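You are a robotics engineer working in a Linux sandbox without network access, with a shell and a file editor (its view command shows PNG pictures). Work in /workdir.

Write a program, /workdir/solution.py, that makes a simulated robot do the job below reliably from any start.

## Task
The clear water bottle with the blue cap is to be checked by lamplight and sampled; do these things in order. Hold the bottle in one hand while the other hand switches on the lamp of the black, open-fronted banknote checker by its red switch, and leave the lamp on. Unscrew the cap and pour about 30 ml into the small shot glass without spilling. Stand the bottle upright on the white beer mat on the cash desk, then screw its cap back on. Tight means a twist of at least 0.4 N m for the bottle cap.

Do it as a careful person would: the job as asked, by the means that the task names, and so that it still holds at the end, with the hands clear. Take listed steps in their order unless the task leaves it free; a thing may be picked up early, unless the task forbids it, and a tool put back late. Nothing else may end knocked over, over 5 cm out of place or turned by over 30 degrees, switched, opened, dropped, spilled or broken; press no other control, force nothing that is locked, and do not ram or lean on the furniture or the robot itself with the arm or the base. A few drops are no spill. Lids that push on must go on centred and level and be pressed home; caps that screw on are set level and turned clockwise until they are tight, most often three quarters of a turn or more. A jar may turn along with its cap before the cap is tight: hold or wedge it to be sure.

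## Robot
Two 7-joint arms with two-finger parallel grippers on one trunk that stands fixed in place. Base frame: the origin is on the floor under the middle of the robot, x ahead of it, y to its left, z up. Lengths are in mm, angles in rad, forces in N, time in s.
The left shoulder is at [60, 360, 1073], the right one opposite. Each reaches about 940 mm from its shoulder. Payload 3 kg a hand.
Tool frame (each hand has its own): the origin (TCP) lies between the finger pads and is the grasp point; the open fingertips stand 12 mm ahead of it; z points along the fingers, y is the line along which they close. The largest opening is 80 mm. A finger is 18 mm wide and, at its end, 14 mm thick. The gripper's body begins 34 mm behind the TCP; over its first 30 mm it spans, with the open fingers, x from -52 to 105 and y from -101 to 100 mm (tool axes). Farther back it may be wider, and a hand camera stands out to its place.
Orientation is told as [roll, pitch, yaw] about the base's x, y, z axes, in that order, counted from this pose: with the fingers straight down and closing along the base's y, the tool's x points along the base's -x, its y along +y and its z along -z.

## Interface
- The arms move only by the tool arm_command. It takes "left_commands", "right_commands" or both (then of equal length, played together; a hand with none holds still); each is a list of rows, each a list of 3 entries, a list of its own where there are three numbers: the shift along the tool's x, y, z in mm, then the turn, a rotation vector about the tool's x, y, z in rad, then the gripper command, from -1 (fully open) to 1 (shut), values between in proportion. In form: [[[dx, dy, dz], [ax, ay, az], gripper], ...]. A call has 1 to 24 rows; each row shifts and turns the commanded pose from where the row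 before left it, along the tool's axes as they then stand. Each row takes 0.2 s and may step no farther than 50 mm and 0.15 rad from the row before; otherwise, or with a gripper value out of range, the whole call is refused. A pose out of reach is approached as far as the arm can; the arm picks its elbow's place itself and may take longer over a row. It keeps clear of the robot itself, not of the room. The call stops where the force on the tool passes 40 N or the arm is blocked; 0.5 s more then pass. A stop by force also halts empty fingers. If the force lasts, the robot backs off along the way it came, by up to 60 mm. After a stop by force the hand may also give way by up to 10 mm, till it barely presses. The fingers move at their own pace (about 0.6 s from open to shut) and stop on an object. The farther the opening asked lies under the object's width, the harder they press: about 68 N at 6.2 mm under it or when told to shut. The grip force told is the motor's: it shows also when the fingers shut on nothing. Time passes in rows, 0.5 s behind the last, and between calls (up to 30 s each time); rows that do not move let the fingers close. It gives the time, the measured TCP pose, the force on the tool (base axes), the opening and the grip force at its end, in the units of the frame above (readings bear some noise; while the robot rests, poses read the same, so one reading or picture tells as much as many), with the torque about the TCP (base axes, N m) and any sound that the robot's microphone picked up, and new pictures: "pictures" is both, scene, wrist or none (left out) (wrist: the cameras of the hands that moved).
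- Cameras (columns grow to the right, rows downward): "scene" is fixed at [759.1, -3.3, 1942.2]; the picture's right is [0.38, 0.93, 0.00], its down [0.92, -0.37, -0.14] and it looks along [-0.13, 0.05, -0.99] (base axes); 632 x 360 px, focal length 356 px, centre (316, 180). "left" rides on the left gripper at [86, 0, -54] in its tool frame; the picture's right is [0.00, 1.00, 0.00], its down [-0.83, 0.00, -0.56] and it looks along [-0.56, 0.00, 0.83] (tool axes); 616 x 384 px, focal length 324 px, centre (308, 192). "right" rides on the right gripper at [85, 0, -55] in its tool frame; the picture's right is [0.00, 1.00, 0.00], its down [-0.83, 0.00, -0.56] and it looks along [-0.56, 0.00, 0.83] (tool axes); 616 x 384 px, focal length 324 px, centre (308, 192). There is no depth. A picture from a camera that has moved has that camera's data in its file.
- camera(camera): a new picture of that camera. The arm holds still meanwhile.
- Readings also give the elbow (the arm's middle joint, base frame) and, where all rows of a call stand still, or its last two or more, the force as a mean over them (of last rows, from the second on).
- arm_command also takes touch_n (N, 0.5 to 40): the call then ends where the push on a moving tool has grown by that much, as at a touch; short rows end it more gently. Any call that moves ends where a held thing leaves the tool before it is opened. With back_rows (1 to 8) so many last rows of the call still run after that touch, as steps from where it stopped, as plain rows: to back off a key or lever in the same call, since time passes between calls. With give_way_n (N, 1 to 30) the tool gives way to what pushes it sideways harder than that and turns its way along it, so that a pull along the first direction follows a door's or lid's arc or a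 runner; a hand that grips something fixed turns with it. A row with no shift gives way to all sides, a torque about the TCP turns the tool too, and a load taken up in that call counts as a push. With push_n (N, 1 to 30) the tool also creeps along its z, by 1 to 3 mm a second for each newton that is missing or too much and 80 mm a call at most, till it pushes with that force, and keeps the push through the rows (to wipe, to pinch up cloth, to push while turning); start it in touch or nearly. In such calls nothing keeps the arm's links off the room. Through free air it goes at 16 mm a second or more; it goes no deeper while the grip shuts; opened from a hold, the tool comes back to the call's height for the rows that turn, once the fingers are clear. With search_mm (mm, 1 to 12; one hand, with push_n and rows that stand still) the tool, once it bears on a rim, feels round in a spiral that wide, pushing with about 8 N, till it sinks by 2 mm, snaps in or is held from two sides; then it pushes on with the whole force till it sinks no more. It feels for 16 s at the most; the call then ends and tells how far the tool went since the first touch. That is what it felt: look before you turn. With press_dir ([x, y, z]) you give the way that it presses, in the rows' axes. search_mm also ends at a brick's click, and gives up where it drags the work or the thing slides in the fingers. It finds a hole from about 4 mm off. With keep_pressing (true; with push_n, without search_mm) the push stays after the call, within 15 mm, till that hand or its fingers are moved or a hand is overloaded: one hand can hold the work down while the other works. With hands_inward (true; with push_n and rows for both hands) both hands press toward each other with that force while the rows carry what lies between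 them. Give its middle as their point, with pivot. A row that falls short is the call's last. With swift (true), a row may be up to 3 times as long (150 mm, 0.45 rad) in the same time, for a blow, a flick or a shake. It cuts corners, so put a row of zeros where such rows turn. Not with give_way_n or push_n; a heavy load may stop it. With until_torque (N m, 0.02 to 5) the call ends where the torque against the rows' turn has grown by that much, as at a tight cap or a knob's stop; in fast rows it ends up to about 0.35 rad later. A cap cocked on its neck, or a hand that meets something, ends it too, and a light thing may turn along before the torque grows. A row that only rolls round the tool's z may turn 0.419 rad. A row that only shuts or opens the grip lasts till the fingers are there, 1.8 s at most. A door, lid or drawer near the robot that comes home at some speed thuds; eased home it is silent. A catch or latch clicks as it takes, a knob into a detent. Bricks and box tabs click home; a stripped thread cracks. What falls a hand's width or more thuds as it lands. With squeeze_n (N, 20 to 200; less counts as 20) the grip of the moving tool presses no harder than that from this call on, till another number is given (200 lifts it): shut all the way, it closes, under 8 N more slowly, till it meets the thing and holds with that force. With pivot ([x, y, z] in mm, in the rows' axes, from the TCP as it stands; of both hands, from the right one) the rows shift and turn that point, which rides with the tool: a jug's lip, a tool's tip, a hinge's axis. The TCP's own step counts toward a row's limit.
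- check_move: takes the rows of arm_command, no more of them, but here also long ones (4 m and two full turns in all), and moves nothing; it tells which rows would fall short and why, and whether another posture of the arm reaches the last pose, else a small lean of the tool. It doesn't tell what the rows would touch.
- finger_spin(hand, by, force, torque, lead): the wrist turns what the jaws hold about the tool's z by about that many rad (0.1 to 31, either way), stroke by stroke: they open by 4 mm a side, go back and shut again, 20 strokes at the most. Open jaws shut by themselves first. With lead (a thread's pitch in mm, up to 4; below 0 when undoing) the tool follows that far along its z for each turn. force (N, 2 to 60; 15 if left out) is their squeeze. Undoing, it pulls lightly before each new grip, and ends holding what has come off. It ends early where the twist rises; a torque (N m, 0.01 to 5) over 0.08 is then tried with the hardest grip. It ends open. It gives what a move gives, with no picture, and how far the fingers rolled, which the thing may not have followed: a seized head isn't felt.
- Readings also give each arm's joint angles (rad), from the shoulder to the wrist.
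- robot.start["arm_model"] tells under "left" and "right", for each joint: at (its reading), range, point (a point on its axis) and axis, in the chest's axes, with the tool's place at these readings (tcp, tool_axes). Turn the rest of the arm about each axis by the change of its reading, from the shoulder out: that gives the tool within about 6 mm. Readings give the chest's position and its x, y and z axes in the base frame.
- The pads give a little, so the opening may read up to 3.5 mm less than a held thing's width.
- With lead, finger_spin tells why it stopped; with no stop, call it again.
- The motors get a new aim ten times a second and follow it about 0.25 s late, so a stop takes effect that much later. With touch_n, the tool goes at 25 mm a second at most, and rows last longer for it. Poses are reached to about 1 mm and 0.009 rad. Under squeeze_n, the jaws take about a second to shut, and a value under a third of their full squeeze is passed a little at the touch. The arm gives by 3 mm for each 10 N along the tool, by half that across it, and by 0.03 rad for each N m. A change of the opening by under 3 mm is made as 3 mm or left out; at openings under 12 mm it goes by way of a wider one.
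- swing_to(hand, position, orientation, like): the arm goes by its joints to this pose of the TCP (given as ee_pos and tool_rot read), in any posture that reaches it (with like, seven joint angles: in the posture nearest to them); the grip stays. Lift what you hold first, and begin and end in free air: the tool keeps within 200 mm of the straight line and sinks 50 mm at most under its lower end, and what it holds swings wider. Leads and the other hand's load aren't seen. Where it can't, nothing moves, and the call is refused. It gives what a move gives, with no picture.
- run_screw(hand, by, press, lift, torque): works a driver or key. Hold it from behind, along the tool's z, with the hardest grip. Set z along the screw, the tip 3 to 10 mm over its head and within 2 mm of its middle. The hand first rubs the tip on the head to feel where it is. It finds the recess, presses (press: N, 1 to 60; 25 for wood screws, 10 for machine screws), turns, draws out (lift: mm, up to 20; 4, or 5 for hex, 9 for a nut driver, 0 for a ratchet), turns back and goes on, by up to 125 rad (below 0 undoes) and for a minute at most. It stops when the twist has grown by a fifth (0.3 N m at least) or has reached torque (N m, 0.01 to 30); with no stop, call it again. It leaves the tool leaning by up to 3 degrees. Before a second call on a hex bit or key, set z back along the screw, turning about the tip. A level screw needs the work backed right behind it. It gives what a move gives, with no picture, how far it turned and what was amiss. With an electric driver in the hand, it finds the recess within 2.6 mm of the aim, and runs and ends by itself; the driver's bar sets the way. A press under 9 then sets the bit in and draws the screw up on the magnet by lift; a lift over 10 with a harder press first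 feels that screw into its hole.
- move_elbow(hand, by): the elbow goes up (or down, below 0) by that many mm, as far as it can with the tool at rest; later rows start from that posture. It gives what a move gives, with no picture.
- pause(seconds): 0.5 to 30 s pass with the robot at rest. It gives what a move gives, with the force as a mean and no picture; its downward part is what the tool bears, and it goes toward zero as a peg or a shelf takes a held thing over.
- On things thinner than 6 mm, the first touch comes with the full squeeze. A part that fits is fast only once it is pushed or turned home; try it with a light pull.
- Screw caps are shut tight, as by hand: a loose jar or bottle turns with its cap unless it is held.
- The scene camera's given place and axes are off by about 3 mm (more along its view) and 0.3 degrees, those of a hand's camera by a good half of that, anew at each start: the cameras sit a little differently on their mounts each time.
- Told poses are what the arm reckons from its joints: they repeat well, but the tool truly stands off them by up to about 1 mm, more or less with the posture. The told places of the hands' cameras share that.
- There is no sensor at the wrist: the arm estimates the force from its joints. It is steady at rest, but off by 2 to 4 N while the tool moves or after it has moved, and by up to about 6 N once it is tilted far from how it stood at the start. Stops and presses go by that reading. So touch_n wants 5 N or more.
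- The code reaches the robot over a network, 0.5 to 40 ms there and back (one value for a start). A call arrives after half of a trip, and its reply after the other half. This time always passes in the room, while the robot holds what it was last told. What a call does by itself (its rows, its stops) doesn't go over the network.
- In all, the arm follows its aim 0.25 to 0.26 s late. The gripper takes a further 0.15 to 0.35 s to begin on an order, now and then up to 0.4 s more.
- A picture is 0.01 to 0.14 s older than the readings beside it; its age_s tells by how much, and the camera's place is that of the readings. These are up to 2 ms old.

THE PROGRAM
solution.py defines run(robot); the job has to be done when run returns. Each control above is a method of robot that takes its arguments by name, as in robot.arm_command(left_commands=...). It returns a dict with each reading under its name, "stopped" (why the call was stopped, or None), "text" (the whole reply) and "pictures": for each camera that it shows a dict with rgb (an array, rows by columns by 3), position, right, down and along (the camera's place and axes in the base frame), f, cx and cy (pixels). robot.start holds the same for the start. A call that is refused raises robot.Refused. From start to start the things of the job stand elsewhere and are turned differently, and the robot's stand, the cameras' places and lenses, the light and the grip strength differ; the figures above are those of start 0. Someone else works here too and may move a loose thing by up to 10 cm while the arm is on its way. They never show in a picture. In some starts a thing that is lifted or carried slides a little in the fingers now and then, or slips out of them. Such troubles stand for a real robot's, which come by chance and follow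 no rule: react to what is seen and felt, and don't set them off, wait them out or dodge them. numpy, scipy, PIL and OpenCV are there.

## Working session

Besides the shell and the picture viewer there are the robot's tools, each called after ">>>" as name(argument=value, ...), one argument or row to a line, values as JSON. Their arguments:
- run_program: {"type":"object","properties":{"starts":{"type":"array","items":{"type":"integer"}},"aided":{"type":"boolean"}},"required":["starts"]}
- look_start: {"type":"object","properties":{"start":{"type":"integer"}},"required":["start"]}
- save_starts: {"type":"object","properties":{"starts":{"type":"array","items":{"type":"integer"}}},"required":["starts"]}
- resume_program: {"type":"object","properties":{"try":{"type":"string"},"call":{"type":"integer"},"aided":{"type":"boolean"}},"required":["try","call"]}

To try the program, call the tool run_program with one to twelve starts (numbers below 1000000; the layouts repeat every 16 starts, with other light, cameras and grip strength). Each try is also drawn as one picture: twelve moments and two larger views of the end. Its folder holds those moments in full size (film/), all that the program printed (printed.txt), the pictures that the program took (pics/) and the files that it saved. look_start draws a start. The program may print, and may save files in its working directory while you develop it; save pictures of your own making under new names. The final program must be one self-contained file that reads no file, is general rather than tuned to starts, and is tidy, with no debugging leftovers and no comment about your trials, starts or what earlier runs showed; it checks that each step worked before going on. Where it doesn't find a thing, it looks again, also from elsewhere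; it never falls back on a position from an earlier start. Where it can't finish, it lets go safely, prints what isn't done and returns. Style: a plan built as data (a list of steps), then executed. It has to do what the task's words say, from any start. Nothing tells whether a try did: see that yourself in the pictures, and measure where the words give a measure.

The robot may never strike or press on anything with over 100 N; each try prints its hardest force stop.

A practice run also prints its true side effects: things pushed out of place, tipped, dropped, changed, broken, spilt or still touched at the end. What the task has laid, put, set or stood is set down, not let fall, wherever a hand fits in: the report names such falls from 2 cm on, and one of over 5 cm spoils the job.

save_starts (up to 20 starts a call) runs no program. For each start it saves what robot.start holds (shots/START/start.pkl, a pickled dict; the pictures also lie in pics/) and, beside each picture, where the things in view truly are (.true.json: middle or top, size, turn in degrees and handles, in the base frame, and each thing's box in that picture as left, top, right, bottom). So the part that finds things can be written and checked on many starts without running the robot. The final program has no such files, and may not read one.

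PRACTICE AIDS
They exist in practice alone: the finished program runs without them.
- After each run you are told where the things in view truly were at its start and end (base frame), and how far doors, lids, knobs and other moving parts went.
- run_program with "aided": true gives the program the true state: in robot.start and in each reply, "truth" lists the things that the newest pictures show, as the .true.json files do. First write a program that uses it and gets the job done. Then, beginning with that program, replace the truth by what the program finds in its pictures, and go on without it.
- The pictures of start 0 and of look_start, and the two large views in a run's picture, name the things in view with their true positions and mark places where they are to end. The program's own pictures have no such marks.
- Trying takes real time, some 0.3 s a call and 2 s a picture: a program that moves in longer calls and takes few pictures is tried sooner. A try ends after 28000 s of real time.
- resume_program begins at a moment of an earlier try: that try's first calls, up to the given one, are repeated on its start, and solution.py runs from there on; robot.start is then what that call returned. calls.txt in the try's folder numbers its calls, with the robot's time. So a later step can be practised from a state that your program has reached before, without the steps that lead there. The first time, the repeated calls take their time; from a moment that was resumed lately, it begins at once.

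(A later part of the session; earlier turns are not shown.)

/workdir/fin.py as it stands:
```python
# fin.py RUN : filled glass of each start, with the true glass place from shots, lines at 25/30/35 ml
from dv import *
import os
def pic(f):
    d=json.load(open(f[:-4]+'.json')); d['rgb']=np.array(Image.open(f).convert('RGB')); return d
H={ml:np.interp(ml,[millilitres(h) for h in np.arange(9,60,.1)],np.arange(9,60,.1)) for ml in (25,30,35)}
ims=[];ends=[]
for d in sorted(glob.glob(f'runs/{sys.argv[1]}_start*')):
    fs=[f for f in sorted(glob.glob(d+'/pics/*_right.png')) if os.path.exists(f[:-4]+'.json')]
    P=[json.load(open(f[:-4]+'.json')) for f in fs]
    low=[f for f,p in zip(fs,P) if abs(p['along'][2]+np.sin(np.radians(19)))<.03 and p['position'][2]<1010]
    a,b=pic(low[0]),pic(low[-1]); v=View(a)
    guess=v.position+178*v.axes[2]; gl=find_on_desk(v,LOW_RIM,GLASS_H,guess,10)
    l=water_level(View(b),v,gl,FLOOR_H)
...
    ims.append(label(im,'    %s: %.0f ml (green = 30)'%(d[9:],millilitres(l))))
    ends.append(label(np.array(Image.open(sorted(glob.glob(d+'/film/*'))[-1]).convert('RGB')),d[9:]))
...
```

View /workdir/v/levels.png

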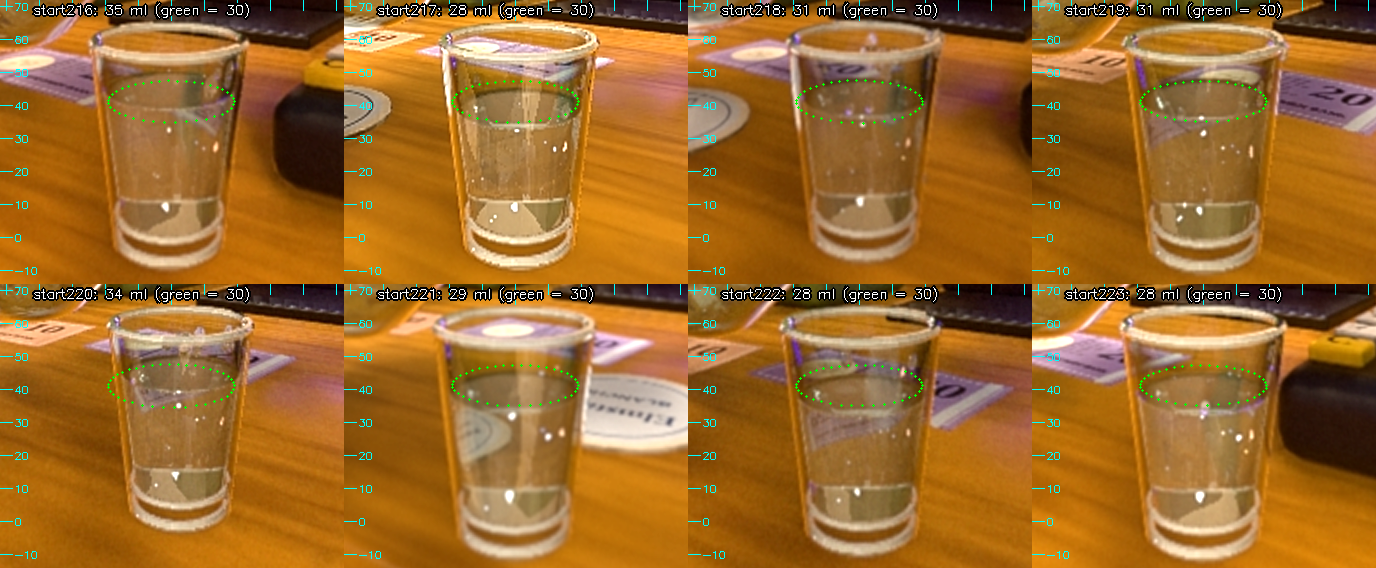

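>>> run_program(
  starts=[224,225,226,227,228,229,230,231],
  aided=false,
)

```text
start 224: the program ran to its end; ended at 268 s after 213 calls; force stops 0; side effects: none; picture: runs/041_start224/film.png
truly, at the start (base frame, mm): water bottle middle [649.0, 156.0, 1019.0], turned 84.0 degrees; note checker power switch middle [959.0, -100.0, 1021.0], turned to -25.0 degrees (shut -25.0, open 25.0); shot glass middle [678.0, -129.0, 930.0], turned 59.0 degrees; beer mat middle [613.0, 19.0, 901.0], turned 118.0 degrees; bottle cap middle [649.0, 156.0, 1132.0], turned 84.0 degrees
truly, at the end (base frame, mm): water bottle middle [614.0, 25.0, 1021.0], turned 54.0 degrees; note checker power switch middle [960.0, -100.0, 1033.0], turned to 24.9 degrees (shut -25.0, open 25.0); shot glass middle [678.0, -129.0, 930.0], turned 59.0 degrees; beer mat middle [613.0, 19.0, 901.0], turned 118.0 degrees; bottle cap middle [614.0, 25.0, 1134.0], turned 77.0 degrees; card terminal clear key middle [717.0, -201.0, 939.0], slid to -0.0 (shut 0.0, open 3.0); banknote without a foil stripe middle [750.0, 150.0, 900.0], its own corners [[709.0, 211.0, 900.0], [723.0, 82.0, 900.0], [791.0, 89.0, 900.0], [777.0, 218.0, 900.0]], 100% lying open; ink pad middle [620.0, 280.0, 906.0], turned -90.0 degrees; coin counter crank middle [847.0, 175.0, 945.0], turned to -0.0 degrees (shut 0.0, open 360.0); card terminal 0 key middle [717.0, -230.0, 939.0], slid to -0.0 (shut 0.0, open 3.0)
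truly, parts that move: note checker power switch turns from -25 (shut) to 25 (open) degrees: -25 at the start, -25 to 24.9 on the way, 24.9 at the end; coin counter crank turns from 0 (shut) to 360 (open) degrees: -0 at the start, -0 to -0 on the way, -0 at the end; label printer print key slides from 0 (shut) to 3 (open) mm: -0 at the start, -0 to -0 on the way, -0 at the end; token drawer slides from 0 (shut) to 336 (open) mm: 0 at the start, 0 to 0 on the way, 0 at the end; card terminal clear key slides from 0 (shut) to 3 (open) mm: -0 at the start, -0 to -0 on the way, -0 at the end; card terminal 7 key slides from 0 (shut) to 3 (open) mm: -0 at the start, -0 to -0 on the way, -0 at the end; card terminal 4 key slides from 0 (shut) to 3 (open) mm: -0 at the start, -0 to -0 on the way, -0 at the end; card terminal 1 key slides from 0 (shut) to 3 (open) mm: -0 at the start, -0 to -0 on the way, -0 at the end
The glass holds about 29 ml.
Done.

start 225: the program ran to its end; ended at 296 s after 222 calls; force stops 0; side effects: none; picture: runs/041_start225/film.png
truly, at the start (base frame, mm): water bottle middle [586.0, 152.0, 1019.0], turned -39.0 degrees; note checker power switch middle [959.0, -100.0, 1021.0], turned to -25.0 degrees (shut -25.0, open 25.0); shot glass middle [583.0, -164.0, 930.0], turned -145.0 degrees; beer mat middle [641.0, -7.0, 901.0], turned -26.0 degrees; bottle cap middle [586.0, 152.0, 1132.0], turned -39.0 degrees; ink pad middle [620.0, 280.0, 906.0], turned -90.0 degrees; one-unit coin middle [600.0, 365.0, 901.0], turned -107.0 degrees; one-unit coin middle [600.0, 400.0, 901.0], turned -60.0 degrees; brass token middle [640.0, 400.0, 901.0], turned -88.0 degrees; banknote without a foil stripe middle [750.0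, 150.0, 900.0], its own corners [[709.0, 211.0, 900.0], [723.0, 82.0, 900.0], [791.0, 89.0, 900.0], [777.0, 218.0, 900.0]], 100% lying open; two-unit coin middle [600.0, 435.0, 901.0], turned 15.0 degrees; coin counter crank middle [847.0, 175.0, 945.0], turned to -0.0 degrees (shut 0.0, open 360.0); brass token middle [640.0, 435.0, 901.0], turned 59.0 degrees; rubber stamp middle [740.0, 450.0, 939.0], turned 90.0 degrees; two-unit coin middle [600.0, 470.0, 901.0], turned 170.0 degrees; half-unit coin middle [640.0, 470.0, 901.0], turned 31.0 degrees
truly, at the end (base frame, mm): water bottle middle [637.0, -4.0, 1021.0], turned -68.0 degrees; note checker power switch middle [960.0, -100.0, 1033.0], turned to 24.9 degrees (shut -25.0, open 25.0); shot glass middle [583.0, -164.0, 930.0], turned -145.0 degrees; beer mat middle [641.0, -7.0, 901.0], turned -26.0 degrees; bottle cap middle [637.0, -4.0, 1134.0], turned -50.0 degrees; card terminal clear key middle [717.0, -201.0, 939.0], slid to -0.0 (shut 0.0, open 3.0); card terminal 0 key middle [717.0, -230.0, 939.0], slid to -0.0 (shut 0.0, open 3.0); coin counter crank middle [847.0, 175.0, 945.0], turned to -0.0 degrees (shut 0.0, open 360.0); banknote without a foil stripe middle [750.0, 150.0, 900.0], its own corners [[709.0, 211.0, 900.0], [723.0, 82.0, 900.0], [791.0, 89.0, 900.0], [777.0, 218.0, 900.0]], 100% lying open; card terminal 7 key middle [744.0, -201.0, 939.0], slid to -0.0 (shut 0.0, open 3.0); card terminal OK key middle [717.0, -259.0, 939.0], slid to -0.0 (shut 0.0, open 3.0); card terminal 8 key middle [744.0, -230.0, 939.0], slid to -0.0 (shut 0.0, open 3.0)
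truly, parts that move: note checker power switch turns from -25 (shut) to 25 (open) degrees: -25 at the start, -25 to 24.9 on the way, 24.9 at the end; coin counter crank turns from 0 (shut) to 360 (open) degrees: -0 at the start, -0 to -0 on the way, -0 at the end; token drawer slides from 0 (shut) to 336 (open) mm: 0 at the start, 0 to 0 on the way, 0 at the end; card terminal 1 key slides from 0 (shut) to 3 (open) mm: -0 at the start, -0 to -0 on the way, -0 at the end; card terminal 4 key slides from 0 (shut) to 3 (open) mm: -0 at the start, -0 to -0 on the way, -0 at the end; card terminal 2 key slides from 0 (shut) to 3 (open) mm: -0 at the start, -0 to -0 on the way, -0 at the end; card terminal 7 key slides from 0 (shut) to 3 (open) mm: -0 at the start, -0 to -0 on the way, -0 at the end; card terminal 5 key slides from 0 (shut) to 3 (open) mm: -0 at the start, -0 to -0 on the way, -0 at the end
The glass holds about 34 ml.
Done.

start 226: the program ran to its end; ended at 280 s after 208 calls; force stops 0; side effects: none; picture: runs/041_start226/film.png
truly, at the start (base frame, mm): water bottle middle [787.0, 295.0, 1019.0], turned 116.0 degrees; note checker power switch middle [959.0, -100.0, 1021.0], turned to -25.0 degrees (shut -25.0, open 25.0); shot glass middle [636.0, -69.0, 930.0], turned 87.0 degrees; beer mat middle [610.0, 66.0, 901.0], turned 77.0 degrees; card terminal clear key middle [717.0, -201.0, 939.0], slid to -0.0 (shut 0.0, open 3.0); card terminal 0 key middle [717.0, -230.0, 939.0], slid to -0.0 (shut 0.0, open 3.0); card terminal OK key middle [717.0, -259.0, 939.0], slid to -0.0 (shut 0.0, open 3.0); payment card middle [610.0, -270.0, 900.0], turned -90.0 degrees; till coffee key middle [800.0, -420.0, 1085.0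], slid to -0.0 (shut 0.0, open 3.0); card terminal 7 key middle [744.0, -201.0, 939.0], slid to -0.0 (shut 0.0, open 3.0); card terminal 8 key middle [744.0, -230.0, 939.0], slid to -0.0 (shut 0.0, open 3.0); card terminal 9 key middle [744.0, -259.0, 939.0], slid to -0.0 (shut 0.0, open 3.0); card terminal 4 key middle [771.0, -201.0, 939.0], slid to -0.0 (shut 0.0, open 3.0); bottle cap middle [787.0, 295.0, 1132.0], turned 116.0 degrees; card terminal 5 key middle [771.0, -230.0, 939.0], slid to -0.0 (shut 0.0, open 3.0); card terminal 6 key middle [771.0, -259.0, 939.0], slid to -0.0 (shut 0.0, open 3.0)
truly, at the end (base frame, mm): water bottle middle [611.0, 59.0, 1021.0], turned 64.0 degrees; note checker power switch middle [959.0, -100.0, 1033.0], turned to 24.9 degrees (shut -25.0, open 25.0); shot glass middle [636.0, -69.0, 930.0], turned 87.0 degrees; beer mat middle [610.0, 66.0, 901.0], turned 77.0 degrees; bottle cap middle [611.0, 59.0, 1134.0], turned 84.0 degrees; ink pad middle [620.0, 280.0, 906.0], turned -90.0 degrees; banknote without a foil stripe middle [750.0, 150.0, 900.0], its own corners [[709.0, 211.0, 900.0], [723.0, 82.0, 900.0], [791.0, 89.0, 900.0], [777.0, 218.0, 900.0]], 100% lying open; coin counter crank middle [847.0, 175.0, 945.0], turned to -0.0 degrees (shut 0.0, open 360.0); card terminal clear key middle [717.0, -201.0, 939.0], slid to -0.0 (shut 0.0, open 3.0)
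truly, parts that move: note checker power switch turns from -25 (shut) to 25 (open) degrees: -25 at the start, -25 to 24.9 on the way, 24.9 at the end; card terminal clear key slides from 0 (shut) to 3 (open) mm: -0 at the start, -0 to -0 on the way, -0 at the end; card terminal 0 key slides from 0 (shut) to 3 (open) mm: -0 at the start, -0 to -0 on the way, -0 at the end; card terminal OK key slides from 0 (shut) to 3 (open) mm: -0 at the start, -0 to -0 on the way, -0 at the end; till coffee key slides from 0 (shut) to 3 (open) mm: -0 at the start, -0 to -0 on the way, -0 at the end; card terminal 7 key slides from 0 (shut) to 3 (open) mm: -0 at the start, -0 to -0 on the way, -0 at the end; card terminal 8 key slides from 0 (shut) to 3 (open) mm: -0 at the start, -0 to -0 on the way, -0 at the end; card terminal 9 key slides from 0 (shut) to 3 (open) mm: -0 at the start, -0 to -0 on the way, -0 at the end
The glass holds about 30 ml.
Done.

start 227: the program ran to its end; ended at 285 s after 231 calls; force stops 0; side effects: none; picture: runs/041_start227/film.png
truly, at the start (base frame, mm): water bottle middle [609.0, 97.0, 1019.0], turned 104.0 degrees; note checker power switch middle [959.0, -150.0, 1021.0], turned to -25.0 degrees (shut -25.0, open 25.0); shot glass middle [596.0, -120.0, 930.0], turned 171.0 degrees; beer mat middle [640.0, -10.0, 901.0], turned 90.0 degrees; bottle cap middle [609.0, 97.0, 1132.0], turned 104.0 degrees; payment card middle [610.0, -320.0, 900.0], turned -90.0 degrees; till coffee key middle [800.0, -470.0, 1085.0], slid to -0.0 (shut 0.0, open 3.0); card terminal 0 key middle [717.0, -280.0, 939.0], slid to -0.0 (shut 0.0, open 3.0); card terminal OK key middle [717.0, -309.0, 939.0], slid to -0.0 (shut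 0.0, open 3.0); card terminal clear key middle [717.0, -251.0, 939.0], slid to -0.0 (shut 0.0, open 3.0); card terminal 8 key middle [744.0, -280.0, 939.0], slid to -0.0 (shut 0.0, open 3.0); card terminal 9 key middle [744.0, -309.0, 939.0], slid to -0.0 (shut 0.0, open 3.0); card terminal 7 key middle [744.0, -251.0, 939.0], slid to -0.0 (shut 0.0, open 3.0); till soda key middle [800.0, -525.0, 1085.0], slid to -0.0 (shut 0.0, open 3.0)
truly, at the end (base frame, mm): water bottle middle [637.0, -13.0, 1021.0], turned 78.0 degrees; note checker power switch middle [960.0, -150.0, 1033.0], turned to 24.9 degrees (shut -25.0, open 25.0); shot glass middle [596.0, -120.0, 930.0], turned 171.0 degrees; beer mat middle [640.0, -10.0, 901.0], turned 90.0 degrees; bottle cap middle [637.0, -13.0, 1134.0], turned 97.0 degrees; coin counter crank middle [847.0, 125.0, 945.0], turned to -0.0 degrees (shut 0.0, open 360.0); banknote without a foil stripe middle [750.0, 100.0, 900.0], its own corners [[709.0, 161.0, 900.0], [723.0, 32.0, 900.0], [791.0, 39.0, 900.0], [777.0, 168.0, 900.0]], 100% lying open; ink pad middle [620.0, 230.0, 906.0], turned -90.0 degrees; card terminal clear key middle [717.0, -251.0, 939.0], slid to -0.0 (shut 0.0, open 3.0)
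truly, parts that move: note checker power switch turns from -25 (shut) to 25 (open) degrees: -25 at the start, -25 to 24.9 on the way, 24.9 at the end; till coffee key slides from 0 (shut) to 3 (open) mm: -0 at the start, -0 to -0 on the way, -0 at the end; card terminal 0 key slides from 0 (shut) to 3 (open) mm: -0 at the start, -0 to -0 on the way, -0 at the end; card terminal OK key slides from 0 (shut) to 3 (open) mm: -0 at the start, -0 to -0 on the way, -0 at the end; card terminal clear key slides from 0 (shut) to 3 (open) mm: -0 at the start, -0 to -0 on the way, -0 at the end; card terminal 8 key slides from 0 (shut) to 3 (open) mm: -0 at the start, -0 to -0 on the way, -0 at the end; card terminal 9 key slides from 0 (shut) to 3 (open) mm: -0 at the start, -0 to -0 on the way, -0 at the end; card terminal 7 key slides from 0 (shut) to 3 (open) mm: -0 at the start, -0 to -0 on the way, -0 at the end
The glass holds about 28 ml.
Done.

start 228: the program ran to its end; ended at 274 s after 212 calls; force stops 0; side effects: none; picture: runs/041_start228/film.png
truly, at the start (base frame, mm): water bottle middle [630.0, 144.0, 1019.0], turned -86.0 degrees; note checker power switch middle [959.0, -100.0, 1021.0], turned to -25.0 degrees (shut -25.0, open 25.0); shot glass middle [635.0, -147.0, 930.0], turned -8.0 degrees; beer mat middle [612.0, 11.0, 901.0], turned 98.0 degrees; bottle cap middle [630.0, 144.0, 1132.0], turned -86.0 degrees
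truly, at the end (base frame, mm): water bottle middle [611.0, 10.0, 1021.0], turned -104.0 degrees; note checker power switch middle [959.0, -100.0, 1033.0], turned to 24.9 degrees (shut -25.0, open 25.0); shot glass middle [635.0, -147.0, 930.0], turned -8.0 degrees; beer mat middle [612.0, 11.0, 901.0], turned 98.0 degrees; bottle cap middle [611.0, 10.0, 1134.0], turned -94.0 degrees; card terminal clear key middle [717.0, -201.0, 939.0], slid to -0.0 (shut 0.0, open 3.0); banknote without a foil stripe middle [750.0, 150.0, 900.0], its own corners [[709.0, 211.0, 900.0], [723.0, 82.0, 900.0], [791.0, 89.0, 900.0], [777.0, 218.0, 900.0]], 100% lying open; ink pad middle [620.0, 280.0, 906.0], turned -90.0 degrees; card terminal 0 key middle [717.0, -230.0, 939.0], slid to -0.0 (shut 0.0, open 3.0)
truly, parts that move: note checker power switch turns from -25 (shut) to 25 (open) degrees: -25 at the start, -25 to 24.9 on the way, 24.9 at the end; coin counter crank turns from 0 (shut) to 360 (open) degrees: -0 at the start, -0 to -0 on the way, -0 at the end; label printer print key slides from 0 (shut) to 3 (open) mm: -0 at the start, -0 to -0 on the way, -0 at the end; token drawer slides from 0 (shut) to 336 (open) mm: 0 at the start, 0 to 0 on the way, 0 at the end; card terminal clear key slides from 0 (shut) to 3 (open) mm: -0 at the start, -0 to -0 on the way, -0 at the end; card terminal 1 key slides from 0 (shut) to 3 (open) mm: -0 at the start, -0 to -0 on the way, -0 at the end; card terminal 4 key slides from 0 (shut) to 3 (open) mm: -0 at the start, -0 to -0 on the way, -0 at the end; card terminal 2 key slides from 0 (shut) to 3 (open) mm: -0 at the start, -0 to -0 on the way, -0 at the end
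The glass holds about 32 ml.
Done.

start 229: the program ran to its end; ended at 387 s after 289 calls; force stops 0; side effects: none; picture: runs/041_start229/film.png
truly, at the start (base frame, mm): water bottle middle [788.0, 226.0, 1019.0], turned 15.0 degrees; note checker power switch middle [959.0, -150.0, 1021.0], turned to -25.0 degrees (shut -25.0, open 25.0); shot glass middle [567.0, -186.0, 930.0], turned -36.0 degrees; beer mat middle [601.0, -39.0, 901.0], turned 177.0 degrees; bottle cap middle [788.0, 226.0, 1132.0], turned 15.0 degrees; ink pad middle [620.0, 230.0, 906.0], turned -90.0 degrees; one-unit coin middle [600.0, 315.0, 901.0], turned -107.0 degrees; one-unit coin middle [600.0, 350.0, 901.0], turned -60.0 degrees; brass token middle [640.0, 350.0, 901.0], turned -88.0 degrees; two-unit coin middle [600.0, 385.0, 901.0], turned 15.0 degrees
truly, at the end (base frame, mm): water bottle middle [598.0, -35.0, 1021.0], turned -18.0 degrees; note checker power switch middle [959.0, -150.0, 1033.0], turned to 24.9 degrees (shut -25.0, open 25.0); shot glass middle [567.0, -186.0, 930.0], turned -36.0 degrees; beer mat middle [601.0, -39.0, 901.0], turned 177.0 degrees; bottle cap middle [598.0, -35.0, 1134.0], turned -2.0 degrees; ink pad middle [620.0, 230.0, 906.0], turned -90.0 degrees; banknote without a foil stripe middle [750.0, 100.0, 900.0], its own corners [[709.0, 161.0, 900.0], [723.0, 32.0, 900.0], [791.0, 39.0, 900.0], [777.0, 168.0, 900.0]], 100% lying open
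truly, parts that move: note checker power switch turns from -25 (shut) to 25 (open) degrees: -25 at the start, -25 to 24.9 on the way, 24.9 at the end; label printer print key slides from 0 (shut) to 3 (open) mm: -0 at the start, -0 to -0 on the way, -0 at the end; coin counter crank turns from 0 (shut) to 360 (open) degrees: -0 at the start, -0 to -0 on the way, -0 at the end; card terminal 1 key slides from 0 (shut) to 3 (open) mm: -0 at the start, -0 to -0 on the way, -0 at the end; card terminal 4 key slides from 0 (shut) to 3 (open) mm: -0 at the start, -0 to -0 on the way, -0 at the end; card terminal 2 key slides from 0 (shut) to 3 (open) mm: -0 at the start, -0 to -0 on the way, -0 at the end; card terminal 7 key slides from 0 (shut) to 3 (open) mm: -0 at the start, -0 to -0 on the way, -0 at the end; card terminal 5 key slides from 0 (shut) to 3 (open) mm: -0 at the start, -0 to -0 on the way, -0 at the end
The glass holds about 27 ml.
stand the bottle on the mat: the bottle does not stand in the middle of the beer mat
Done.

start 230: the program ran to its end; ended at 281 s after 222 calls; force stops 0; side effects: none; picture: runs/041_start230/film.png
truly, at the start (base frame, mm): water bottle middle [604.0, 219.0, 1019.0], turned 71.0 degrees; note checker power switch middle [959.0, -50.0, 1021.0], turned to -25.0 degrees (shut -25.0, open 25.0); shot glass middle [578.0, -79.0, 930.0], turned 166.0 degrees; beer mat middle [641.0, 23.0, 901.0], turned -2.0 degrees; bottle cap middle [604.0, 219.0, 1132.0], turned 71.0 degrees; till coffee key middle [800.0, -370.0, 1085.0], slid to -0.0 (shut 0.0, open 3.0); till soda key middle [800.0, -425.0, 1085.0], slid to -0.0 (shut 0.0, open 3.0); till half key middle [860.0, -370.0, 1085.0], slid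 to -0.0 (shut 0.0, open 3.0); till waffle key middle [800.0, -480.0, 1085.0], slid to -0.0 (shut 0.0, open 3.0); card terminal OK key middle [717.0, -209.0, 939.0], slid to -0.0 (shut 0.0, open 3.0); card terminal 0 key middle [717.0, -180.0, 939.0], slid to -0.0 (shut 0.0, open 3.0); card terminal 9 key middle [744.0, -209.0, 939.0], slid to -0.0 (shut 0.0, open 3.0); card terminal clear key middle [717.0, -151.0, 939.0], slid to -0.0 (shut 0.0, open 3.0); card terminal 8 key middle [744.0, -180.0, 939.0], slid to -0.0 (shut 0.0, open 3.0); card terminal 7 key middle [744.0, -151.0, 939.0], slid to -0.0 (shut 0.0, open 3.0); card terminal 6 key middle [771.0, -209.0, 939.0], slid to -0.0 (shut 0.0, open 3.0)
truly, at the end (base frame, mm): water bottle middle [640.0, 19.0, 1021.0], turned 42.0 degrees; note checker power switch middle [960.0, -50.0, 1033.0], turned to 24.9 degrees (shut -25.0, open 25.0); shot glass middle [578.0, -79.0, 930.0], turned 166.0 degrees; beer mat middle [641.0, 23.0, 901.0], turned -2.0 degrees; bottle cap middle [640.0, 19.0, 1134.0], turned 55.0 degrees; card terminal clear key middle [717.0, -151.0, 939.0], slid to -0.0 (shut 0.0, open 3.0); card terminal 0 key middle [717.0, -180.0, 939.0], slid to -0.0 (shut 0.0, open 3.0); card terminal 7 key middle [744.0, -151.0, 939.0], slid to -0.0 (shut 0.0, open 3.0); card terminal OK key middle [717.0, -209.0, 939.0], slid to -0.0 (shut 0.0, open 3.0); card terminal 8 key middle [744.0, -180.0, 939.0], slid to -0.0 (shut 0.0, open 3.0); payment card middle [610.0, -220.0, 900.0], turned -90.0 degrees; banknote without a foil stripe middle [750.0, 200.0, 900.0], its own corners [[709.0, 261.0, 900.0], [723.0, 132.0, 900.0], [791.0, 139.0, 900.0], [777.0, 268.0, 900.0]], 100% lying open; coin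 counter crank middle [847.0, 225.0, 945.0], turned to -0.0 degrees (shut 0.0, open 360.0); card terminal 4 key middle [771.0, -151.0, 939.0], slid to -0.0 (shut 0.0, open 3.0); card terminal 9 key middle [744.0, -209.0, 939.0], slid to -0.0 (shut 0.0, open 3.0); banknote middle [770.0, 40.0, 900.0], its own corners [[742.0, 108.0, 900.0], [730.0, -21.0, 900.0], [798.0, -27.0, 901.0], [809.0, 102.0, 900.0]], 100% lying open
truly, parts that move: note checker power switch turns from -25 (shut) to 25 (open) degrees: -25 at the start, -25 to 24.9 on the way, 24.9 at the end; till coffee key slides from 0 (shut) to 3 (open) mm: -0 at the start, -0 to -0 on the way, -0 at the end; till soda key slides from 0 (shut) to 3 (open) mm: -0 at the start, -0 to -0 on the way, -0 at the end; till half key slides from 0 (shut) to 3 (open) mm: -0 at the start, -0 to -0 on the way, -0 at the end; till waffle key slides from 0 (shut) to 3 (open) mm: -0 at the start, -0 to -0 on the way, -0 at the end; card terminal OK key slides from 0 (shut) to 3 (open) mm: -0 at the start, -0 to -0 on the way, -0 at the end; card terminal 0 key slides from 0 (shut) to 3 (open) mm: -0 at the start, -0 to -0 on the way, -0 at the end; card terminal 9 key slides from 0 (shut) to 3 (open) mm: -0 at the start, -0 to -0 on the way, -0 at the end
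The glass holds about 27 ml.
Done.

start 231: the program ran to its end; ended at 283 s after 218 calls; force stops 0; side effects: none; picture: runs/041_start231/film.png
truly, at the start (base frame, mm): water bottle middle [793.0, 172.0, 1019.0], turned 3.0 degrees; note checker power switch middle [959.0, -200.0, 1021.0], turned to -25.0 degrees (shut -25.0, open 25.0); shot glass middle [693.0, -236.0, 930.0], turned 152.0 degrees; beer mat middle [605.0, -76.0, 901.0], turned 121.0 degrees; bottle cap middle [793.0, 172.0, 1132.0], turned 3.0 degrees; card terminal clear key middle [717.0, -301.0, 939.0], slid to -0.0 (shut 0.0, open 3.0); card terminal 0 key middle [717.0, -330.0, 939.0], slid to -0.0 (shut 0.0, open 3.0); payment card middle [610.0, -370.0, 900.0], turned -90.0 degrees; card terminal 7 key middle [744.0, -301.0, 939.0], slid to -0.0 (shut 0.0, open 3.0); card terminal OK key middle [717.0, -359.0, 939.0], slid to -0.0 (shut 0.0, open 3.0); card terminal 8 key middle [744.0, -330.0, 939.0], slid to -0.0 (shut 0.0, open 3.0)
truly, at the end (base frame, mm): water bottle middle [596.0, -75.0, 1021.0], turned -41.0 degrees; note checker power switch middle [959.0, -200.0, 1033.0], turned to 24.9 degrees (shut -25.0, open 25.0); shot glass middle [693.0, -236.0, 930.0], turned 152.0 degrees; beer mat middle [605.0, -76.0, 901.0], turned 121.0 degrees; bottle cap middle [596.0, -75.0, 1134.0], turned -26.0 degrees; ink pad middle [620.0, 180.0, 906.0], turned -90.0 degrees; banknote without a foil stripe middle [750.0, 50.0, 900.0], its own corners [[709.0, 111.0, 900.0], [723.0, -18.0, 900.0], [791.0, -11.0, 900.0], [777.0, 118.0, 900.0]], 100% lying open
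truly, parts that move: note checker power switch turns from -25 (shut) to 25 (open) degrees: -25 at the start, -25 to 24.9 on the way, 24.9 at the end; card terminal clear key slides from 0 (shut) to 3 (open) mm: -0 at the start, -0 to -0 on the way, -0 at the end; card terminal 0 key slides from 0 (shut) to 3 (open) mm: -0 at the start, -0 to -0 on the way, -0 at the end; card terminal 7 key slides from 0 (shut) to 3 (open) mm: -0 at the start, -0 to -0 on the way, -0 at the end; card terminal OK key slides from 0 (shut) to 3 (open) mm: -0 at the start, -0 to -0 on the way, -0 at the end; card terminal 8 key slides from 0 (shut) to 3 (open) mm: -0 at the start, -0 to -0 on the way, -0 at the end; label printer print key slides from 0 (shut) to 3 (open) mm: -0 at the start, -0 to -0 on the way, -0 at the end; coin counter crank turns from 0 (shut) to 360 (open) degrees: -0 at the start, -0 to -0 on the way, -0 at the end
The glass holds about 28 ml.
Done.
```

```bash
cd /workdir && cmp solution.py final_v2.py && echo same; python3 fin.py 041 2>&1 | head -40; ls runs | tail -20; cat runs/041_start229/printed.txt | head -40
```

```text
same
{25: np.float64(37.35332475867201), 30: np.float64(41.893230436708315), 35: np.float64(46.18364937194836)} (400, 640, 3)
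037_start214
037_start215
038_start206
039_start206
040_start216
040_start217
040_start218
040_start219
040_start220
040_start221
040_start222
040_start223
041_start224
041_start225
041_start226
041_start227
041_start228
041_start229
041_start230
041_start231
The glass holds about 27 ml.
stand the bottle on the mat: the bottle does not stand in the middle of the beer mat
Done.
```

View /workdir/v/levels.png

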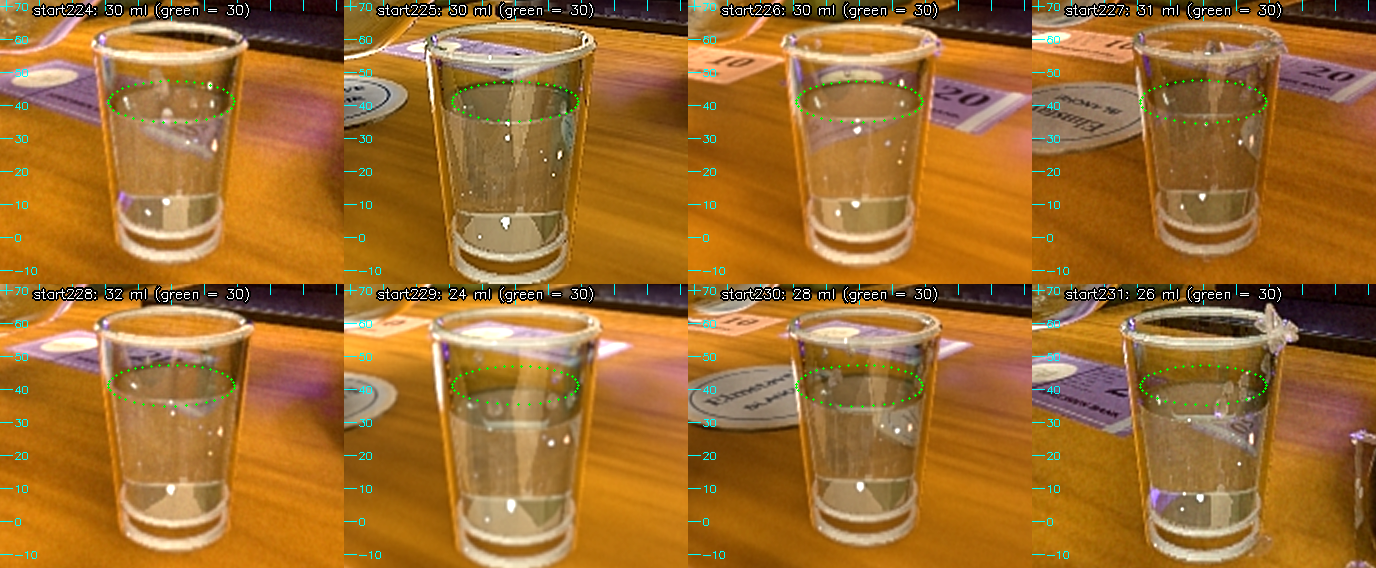

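```bash
cd /workdir && ls runs/041_start229 runs/041_start229/film; ls runs/041_start229/pics | head -150 | tr '\n' ' '; echo; cut -c1-160 runs/041_start229/calls.txt | sed -n 130,290p; cat fin.py
```

```text
runs/041_start229:
calls.txt
film
film.png
pics
printed.txt
solution.py

runs/041_start229/film:
00_0s.png
01_25s.png
02_48s.png
03_79s.png
04_96s.png
05_121s.png
06_145s.png
07_189s.png
08_224s.png
09_281s.png
10_328s.png
11_387s.png
000_left.json 000_left.png 000_right.json 000_right.png 000_scene.json 000_scene.png 004_left.json 004_left.png 006_left.json 006_left.png 008_left.json 008_left.png 015_right.json 015_right.png 017_right.json 017_right.png 028_right.json 028_right.png 037_right.json 037_right.png 044_right.json 044_right.png 047_right.json 047_right.png 053_right.json 053_right.png 059_right.json 059_right.png 065_right.json 065_right.png 071_right.json 071_right.png 077_right.json 077_right.png 083_right.json 083_right.png 089_right.json 089_right.png 093_right.json 093_right.png 096_right.json 096_right.png 113_right.json 113_right.png 115_right.json 115_right.png 119_right.json 119_right.png 121_right.json 121_right.png 126_right.json 126_right.png 129_right.json 129_right.png 130_right.json 130_right.png 132_right.json 132_right.png 134_right.json 134_right.png 136_right.json 136_right.png 138_right.json 138_right.png 140_right.json 140_right.png 143_right.json 143_right.png 145_right.json 145_right.png 147_right.json 147_right.png 149_right.json 149_right.png 151_right.json 151_right.png 153_right.json 153_right.png 155_right.json 155_right.png 157_right.json 157_right.png 160_right.json 160_right.png 162_right.json 162_right.png 164_right.json 164_right.png 166_right.json 166_right.png 168_right.json 168_right.png 170_right.json 170_right.png 172_right.json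 172_right.png 174_right.json 174_right.png 176_right.json 176_right.png 179_right.json 179_right.png 181_right.json 181_right.png 183_right.json 183_right.png 184_right.json 184_right.png 185_right.json 185_right.png 188_right.json 188_right.png 191_right.json 191_right.png 193_right.json 193_right.png 195_right.json 195_right.png 196_right.json 196_right.png 197_right.json 197_right.png 200_right.json 200_right.png 209_right.json 209_right.png 215_right.json 215_right.png 220_right.json 220_right.png 226_right.json 226_right.png 231_right.json 231_right.png 233_right.json 233_right.png 237_right.json 237_right.png 239_right.json 239_right.png 245_right.json 245_right.png 249_right.json 249_right.png 256_right.json 256_right.png 261_right.json 261_right.png 267_right.json 267_right.png 
130 186.8 s arm_command
131 187.1 s camera
132 188.1 s arm_command
133 188.3 s camera
134 189.3 s arm_command
135 189.6 s camera
136 190.5 s arm_command
137 190.8 s camera
138 191.8 s arm_command
139 192.1 s camera
140 193.0 s arm_command
141 193.3 s camera
142 194.2 s arm_command
143 194.5 s camera
144 195.4 s arm_command
145 195.7 s camera
146 196.7 s arm_command
147 197.0 s camera
148 198.0 s arm_command
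149 198.3 s camera
150 199.2 s arm_command
151 199.5 s camera
152 200.5 s arm_command
153 200.8 s camera
154 201.7 s arm_command
155 202.0 s camera
156 202.9 s arm_command
157 203.2 s camera
158 203.6 s camera
159 203.9 s camera
160 205.4 s arm_command
161 207.4 s pause
162 207.4 s camera
163 210.9 s arm_command
164 210.9 s camera
165 211.8 s arm_command
166 212.1 s camera
167 213.1 s arm_command
168 213.4 s camera
169 213.7 s camera
170 214.1 s camera
171 215.4 s arm_command
172 217.4 s pause
173 217.4 s camera
174 221.0 s arm_command
175 224.5 s arm_command
176 225.8 s arm_command
177 228.5 s arm_command
178 230.6 s arm_command
179 231.3 s swing_to
180 233.2 s arm_command
181 233.2 s camera
182 237.0 s arm_command
183 237.9 s arm_command
184 239.0 s arm_command
185 239.9 s arm_command
186 239.9 s camera
187 241.2 s arm_command
188 242.8 s arm_command
189 244.3 s arm_command
190 245.4 s arm_command
191 245.4 s camera
192 248.9 s arm_command
193 250.0 s arm_command
194 250.9 s arm_command
195 251.8 s arm_command
196 251.8 s camera
197 252.8 s arm_command
198 254.4 s arm_command
199 255.9 s arm_command
200 256.8 s arm_command
201 256.8 s camera
202 258.5 s arm_command
203 258.5 s camera
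204 262.8 s arm_command
205 265.1 s arm_command
206 265.1 s camera
207 266.9 s arm_command
208 266.9 s camera
209 268.0 s arm_command
210 271.4 s arm_command
211 272.4 s arm_command
212 273.4 s arm_command
213 274.9 s arm_command
214 274.9 s camera
215 275.9 s arm_command
216 277.2 s arm_command
217 278.7 s arm_command
218 278.7 s camera
219 280.7 s arm_command
220 282.0 s arm_command
221 282.7 s swing_to
222 284.7 s arm_command
223 286.6 s arm_command
224 286.6 s camera
225 288.4 s arm_command
226 289.4 s arm_command
227 290.4 s arm_command
228 291.4 s arm_command
229 291.4 s camera
230 292.5 s arm_command
231 294.3 s arm_command
232 295.8 s arm_command
233 296.7 s arm_command
234 296.7 s camera
235 299.1 s arm_command
236 299.1 s camera
237 300.4 s arm_command
238 302.5 s arm_command
239 302.5 s camera
240 304.3 s arm_command
241 304.3 s camera
242 305.2 s arm_command
243 306.1 s arm_command
244 309.5 s arm_command
245 310.6 s arm_command
246 311.5 s arm_command
247 313.0 s arm_command
248 313.0 s camera
249 314.0 s arm_command
250 315.3 s arm_command
251 316.8 s arm_command
252 316.8 s camera
253 318.0 s arm_command
254 319.9 s arm_command
255 320.6 s arm_command
256 320.6 s camera
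257 323.4 s arm_command
258 323.4 s camera
259 324.8 s arm_command
260 328.3 s arm_command
261 330.1 s arm_command
262 347.2 s arm_command
263 348.5 s arm_command
264 349.2 s arm_command
265 350.1 s arm_command
266 351.0 s arm_command
267 352.6 s arm_command
268 358.7 s arm_command
269 360.2 s arm_command
270 361.3 s arm_command
271 362.2 s arm_command
272 363.1 s arm_command
273 364.7 s arm_command
274 367.0 s arm_command
275 368.5 s arm_command
276 369.4 s arm_command
277 370.3 s arm_command
278 371.9 s arm_command
279 372.9 s arm_command
280 374.0 s arm_command
281 376.2 s arm_command
282 376.9 s arm_command
283 379.0 s arm_command
284 379.9 s swing_to
285 381.0 s arm_command
286 382.9 s arm_command
287 385.6 s arm_command
288 386.9 s arm_command
289 386.9 s camera
# fin.py RUN : filled glass of each start, with the true glass place from shots, lines at 25/30/35 ml
from dv import *
import os
def pic(f):
    d=json.load(open(f[:-4]+'.json')); d['rgb']=np.array(Image.open(f).convert('RGB')); return d
H={ml:np.interp(ml,[millilitres(h) for h in np.arange(9,60,.1)],np.arange(9,60,.1)) for ml in (25,30,35)}
ims=[];ends=[]
for d in sorted(glob.glob(f'runs/{sys.argv[1]}_start*')):
    fs=[f for f in sorted(glob.glob(d+'/pics/*_right.png')) if os.path.exists(f[:-4]+'.json')]
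    P=[json.load(open(f[:-4]+'.json')) for f in fs]
    low=[f for f,p in zip(fs,P) if abs(p['along'][2]+np.sin(np.radians(19)))<.03 and p['position'][2]<1010]
    a,b=pic(low[0]),pic(low[-1]); v=View(a)
    guess=v.position+178*v.axes[2]; gl=find_on_desk(v,LOW_RIM,GLASS_H,guess,10)
    l=water_level(View(b),v,gl,FLOOR_H)
    im=zoomglass(b,gl,[(H[30],inner_radius(H[30]),(0,255,0))],s=3.3,gain=1.4,xr=(-52,52),yr=(-14,72))
    ims.append(label(im,'    %s: %.0f ml (green = 30)'%(d[9:],millilitres(l))))
    ends.append(label(np.array(Image.open(sorted(glob.glob(d+'/film/*'))[-1]).convert('RGB')),d[9:]))
grid(ims,4,'v/levels.png'); grid(ends,2,'v/ends.png'); print(H, ends[0].shape)
```

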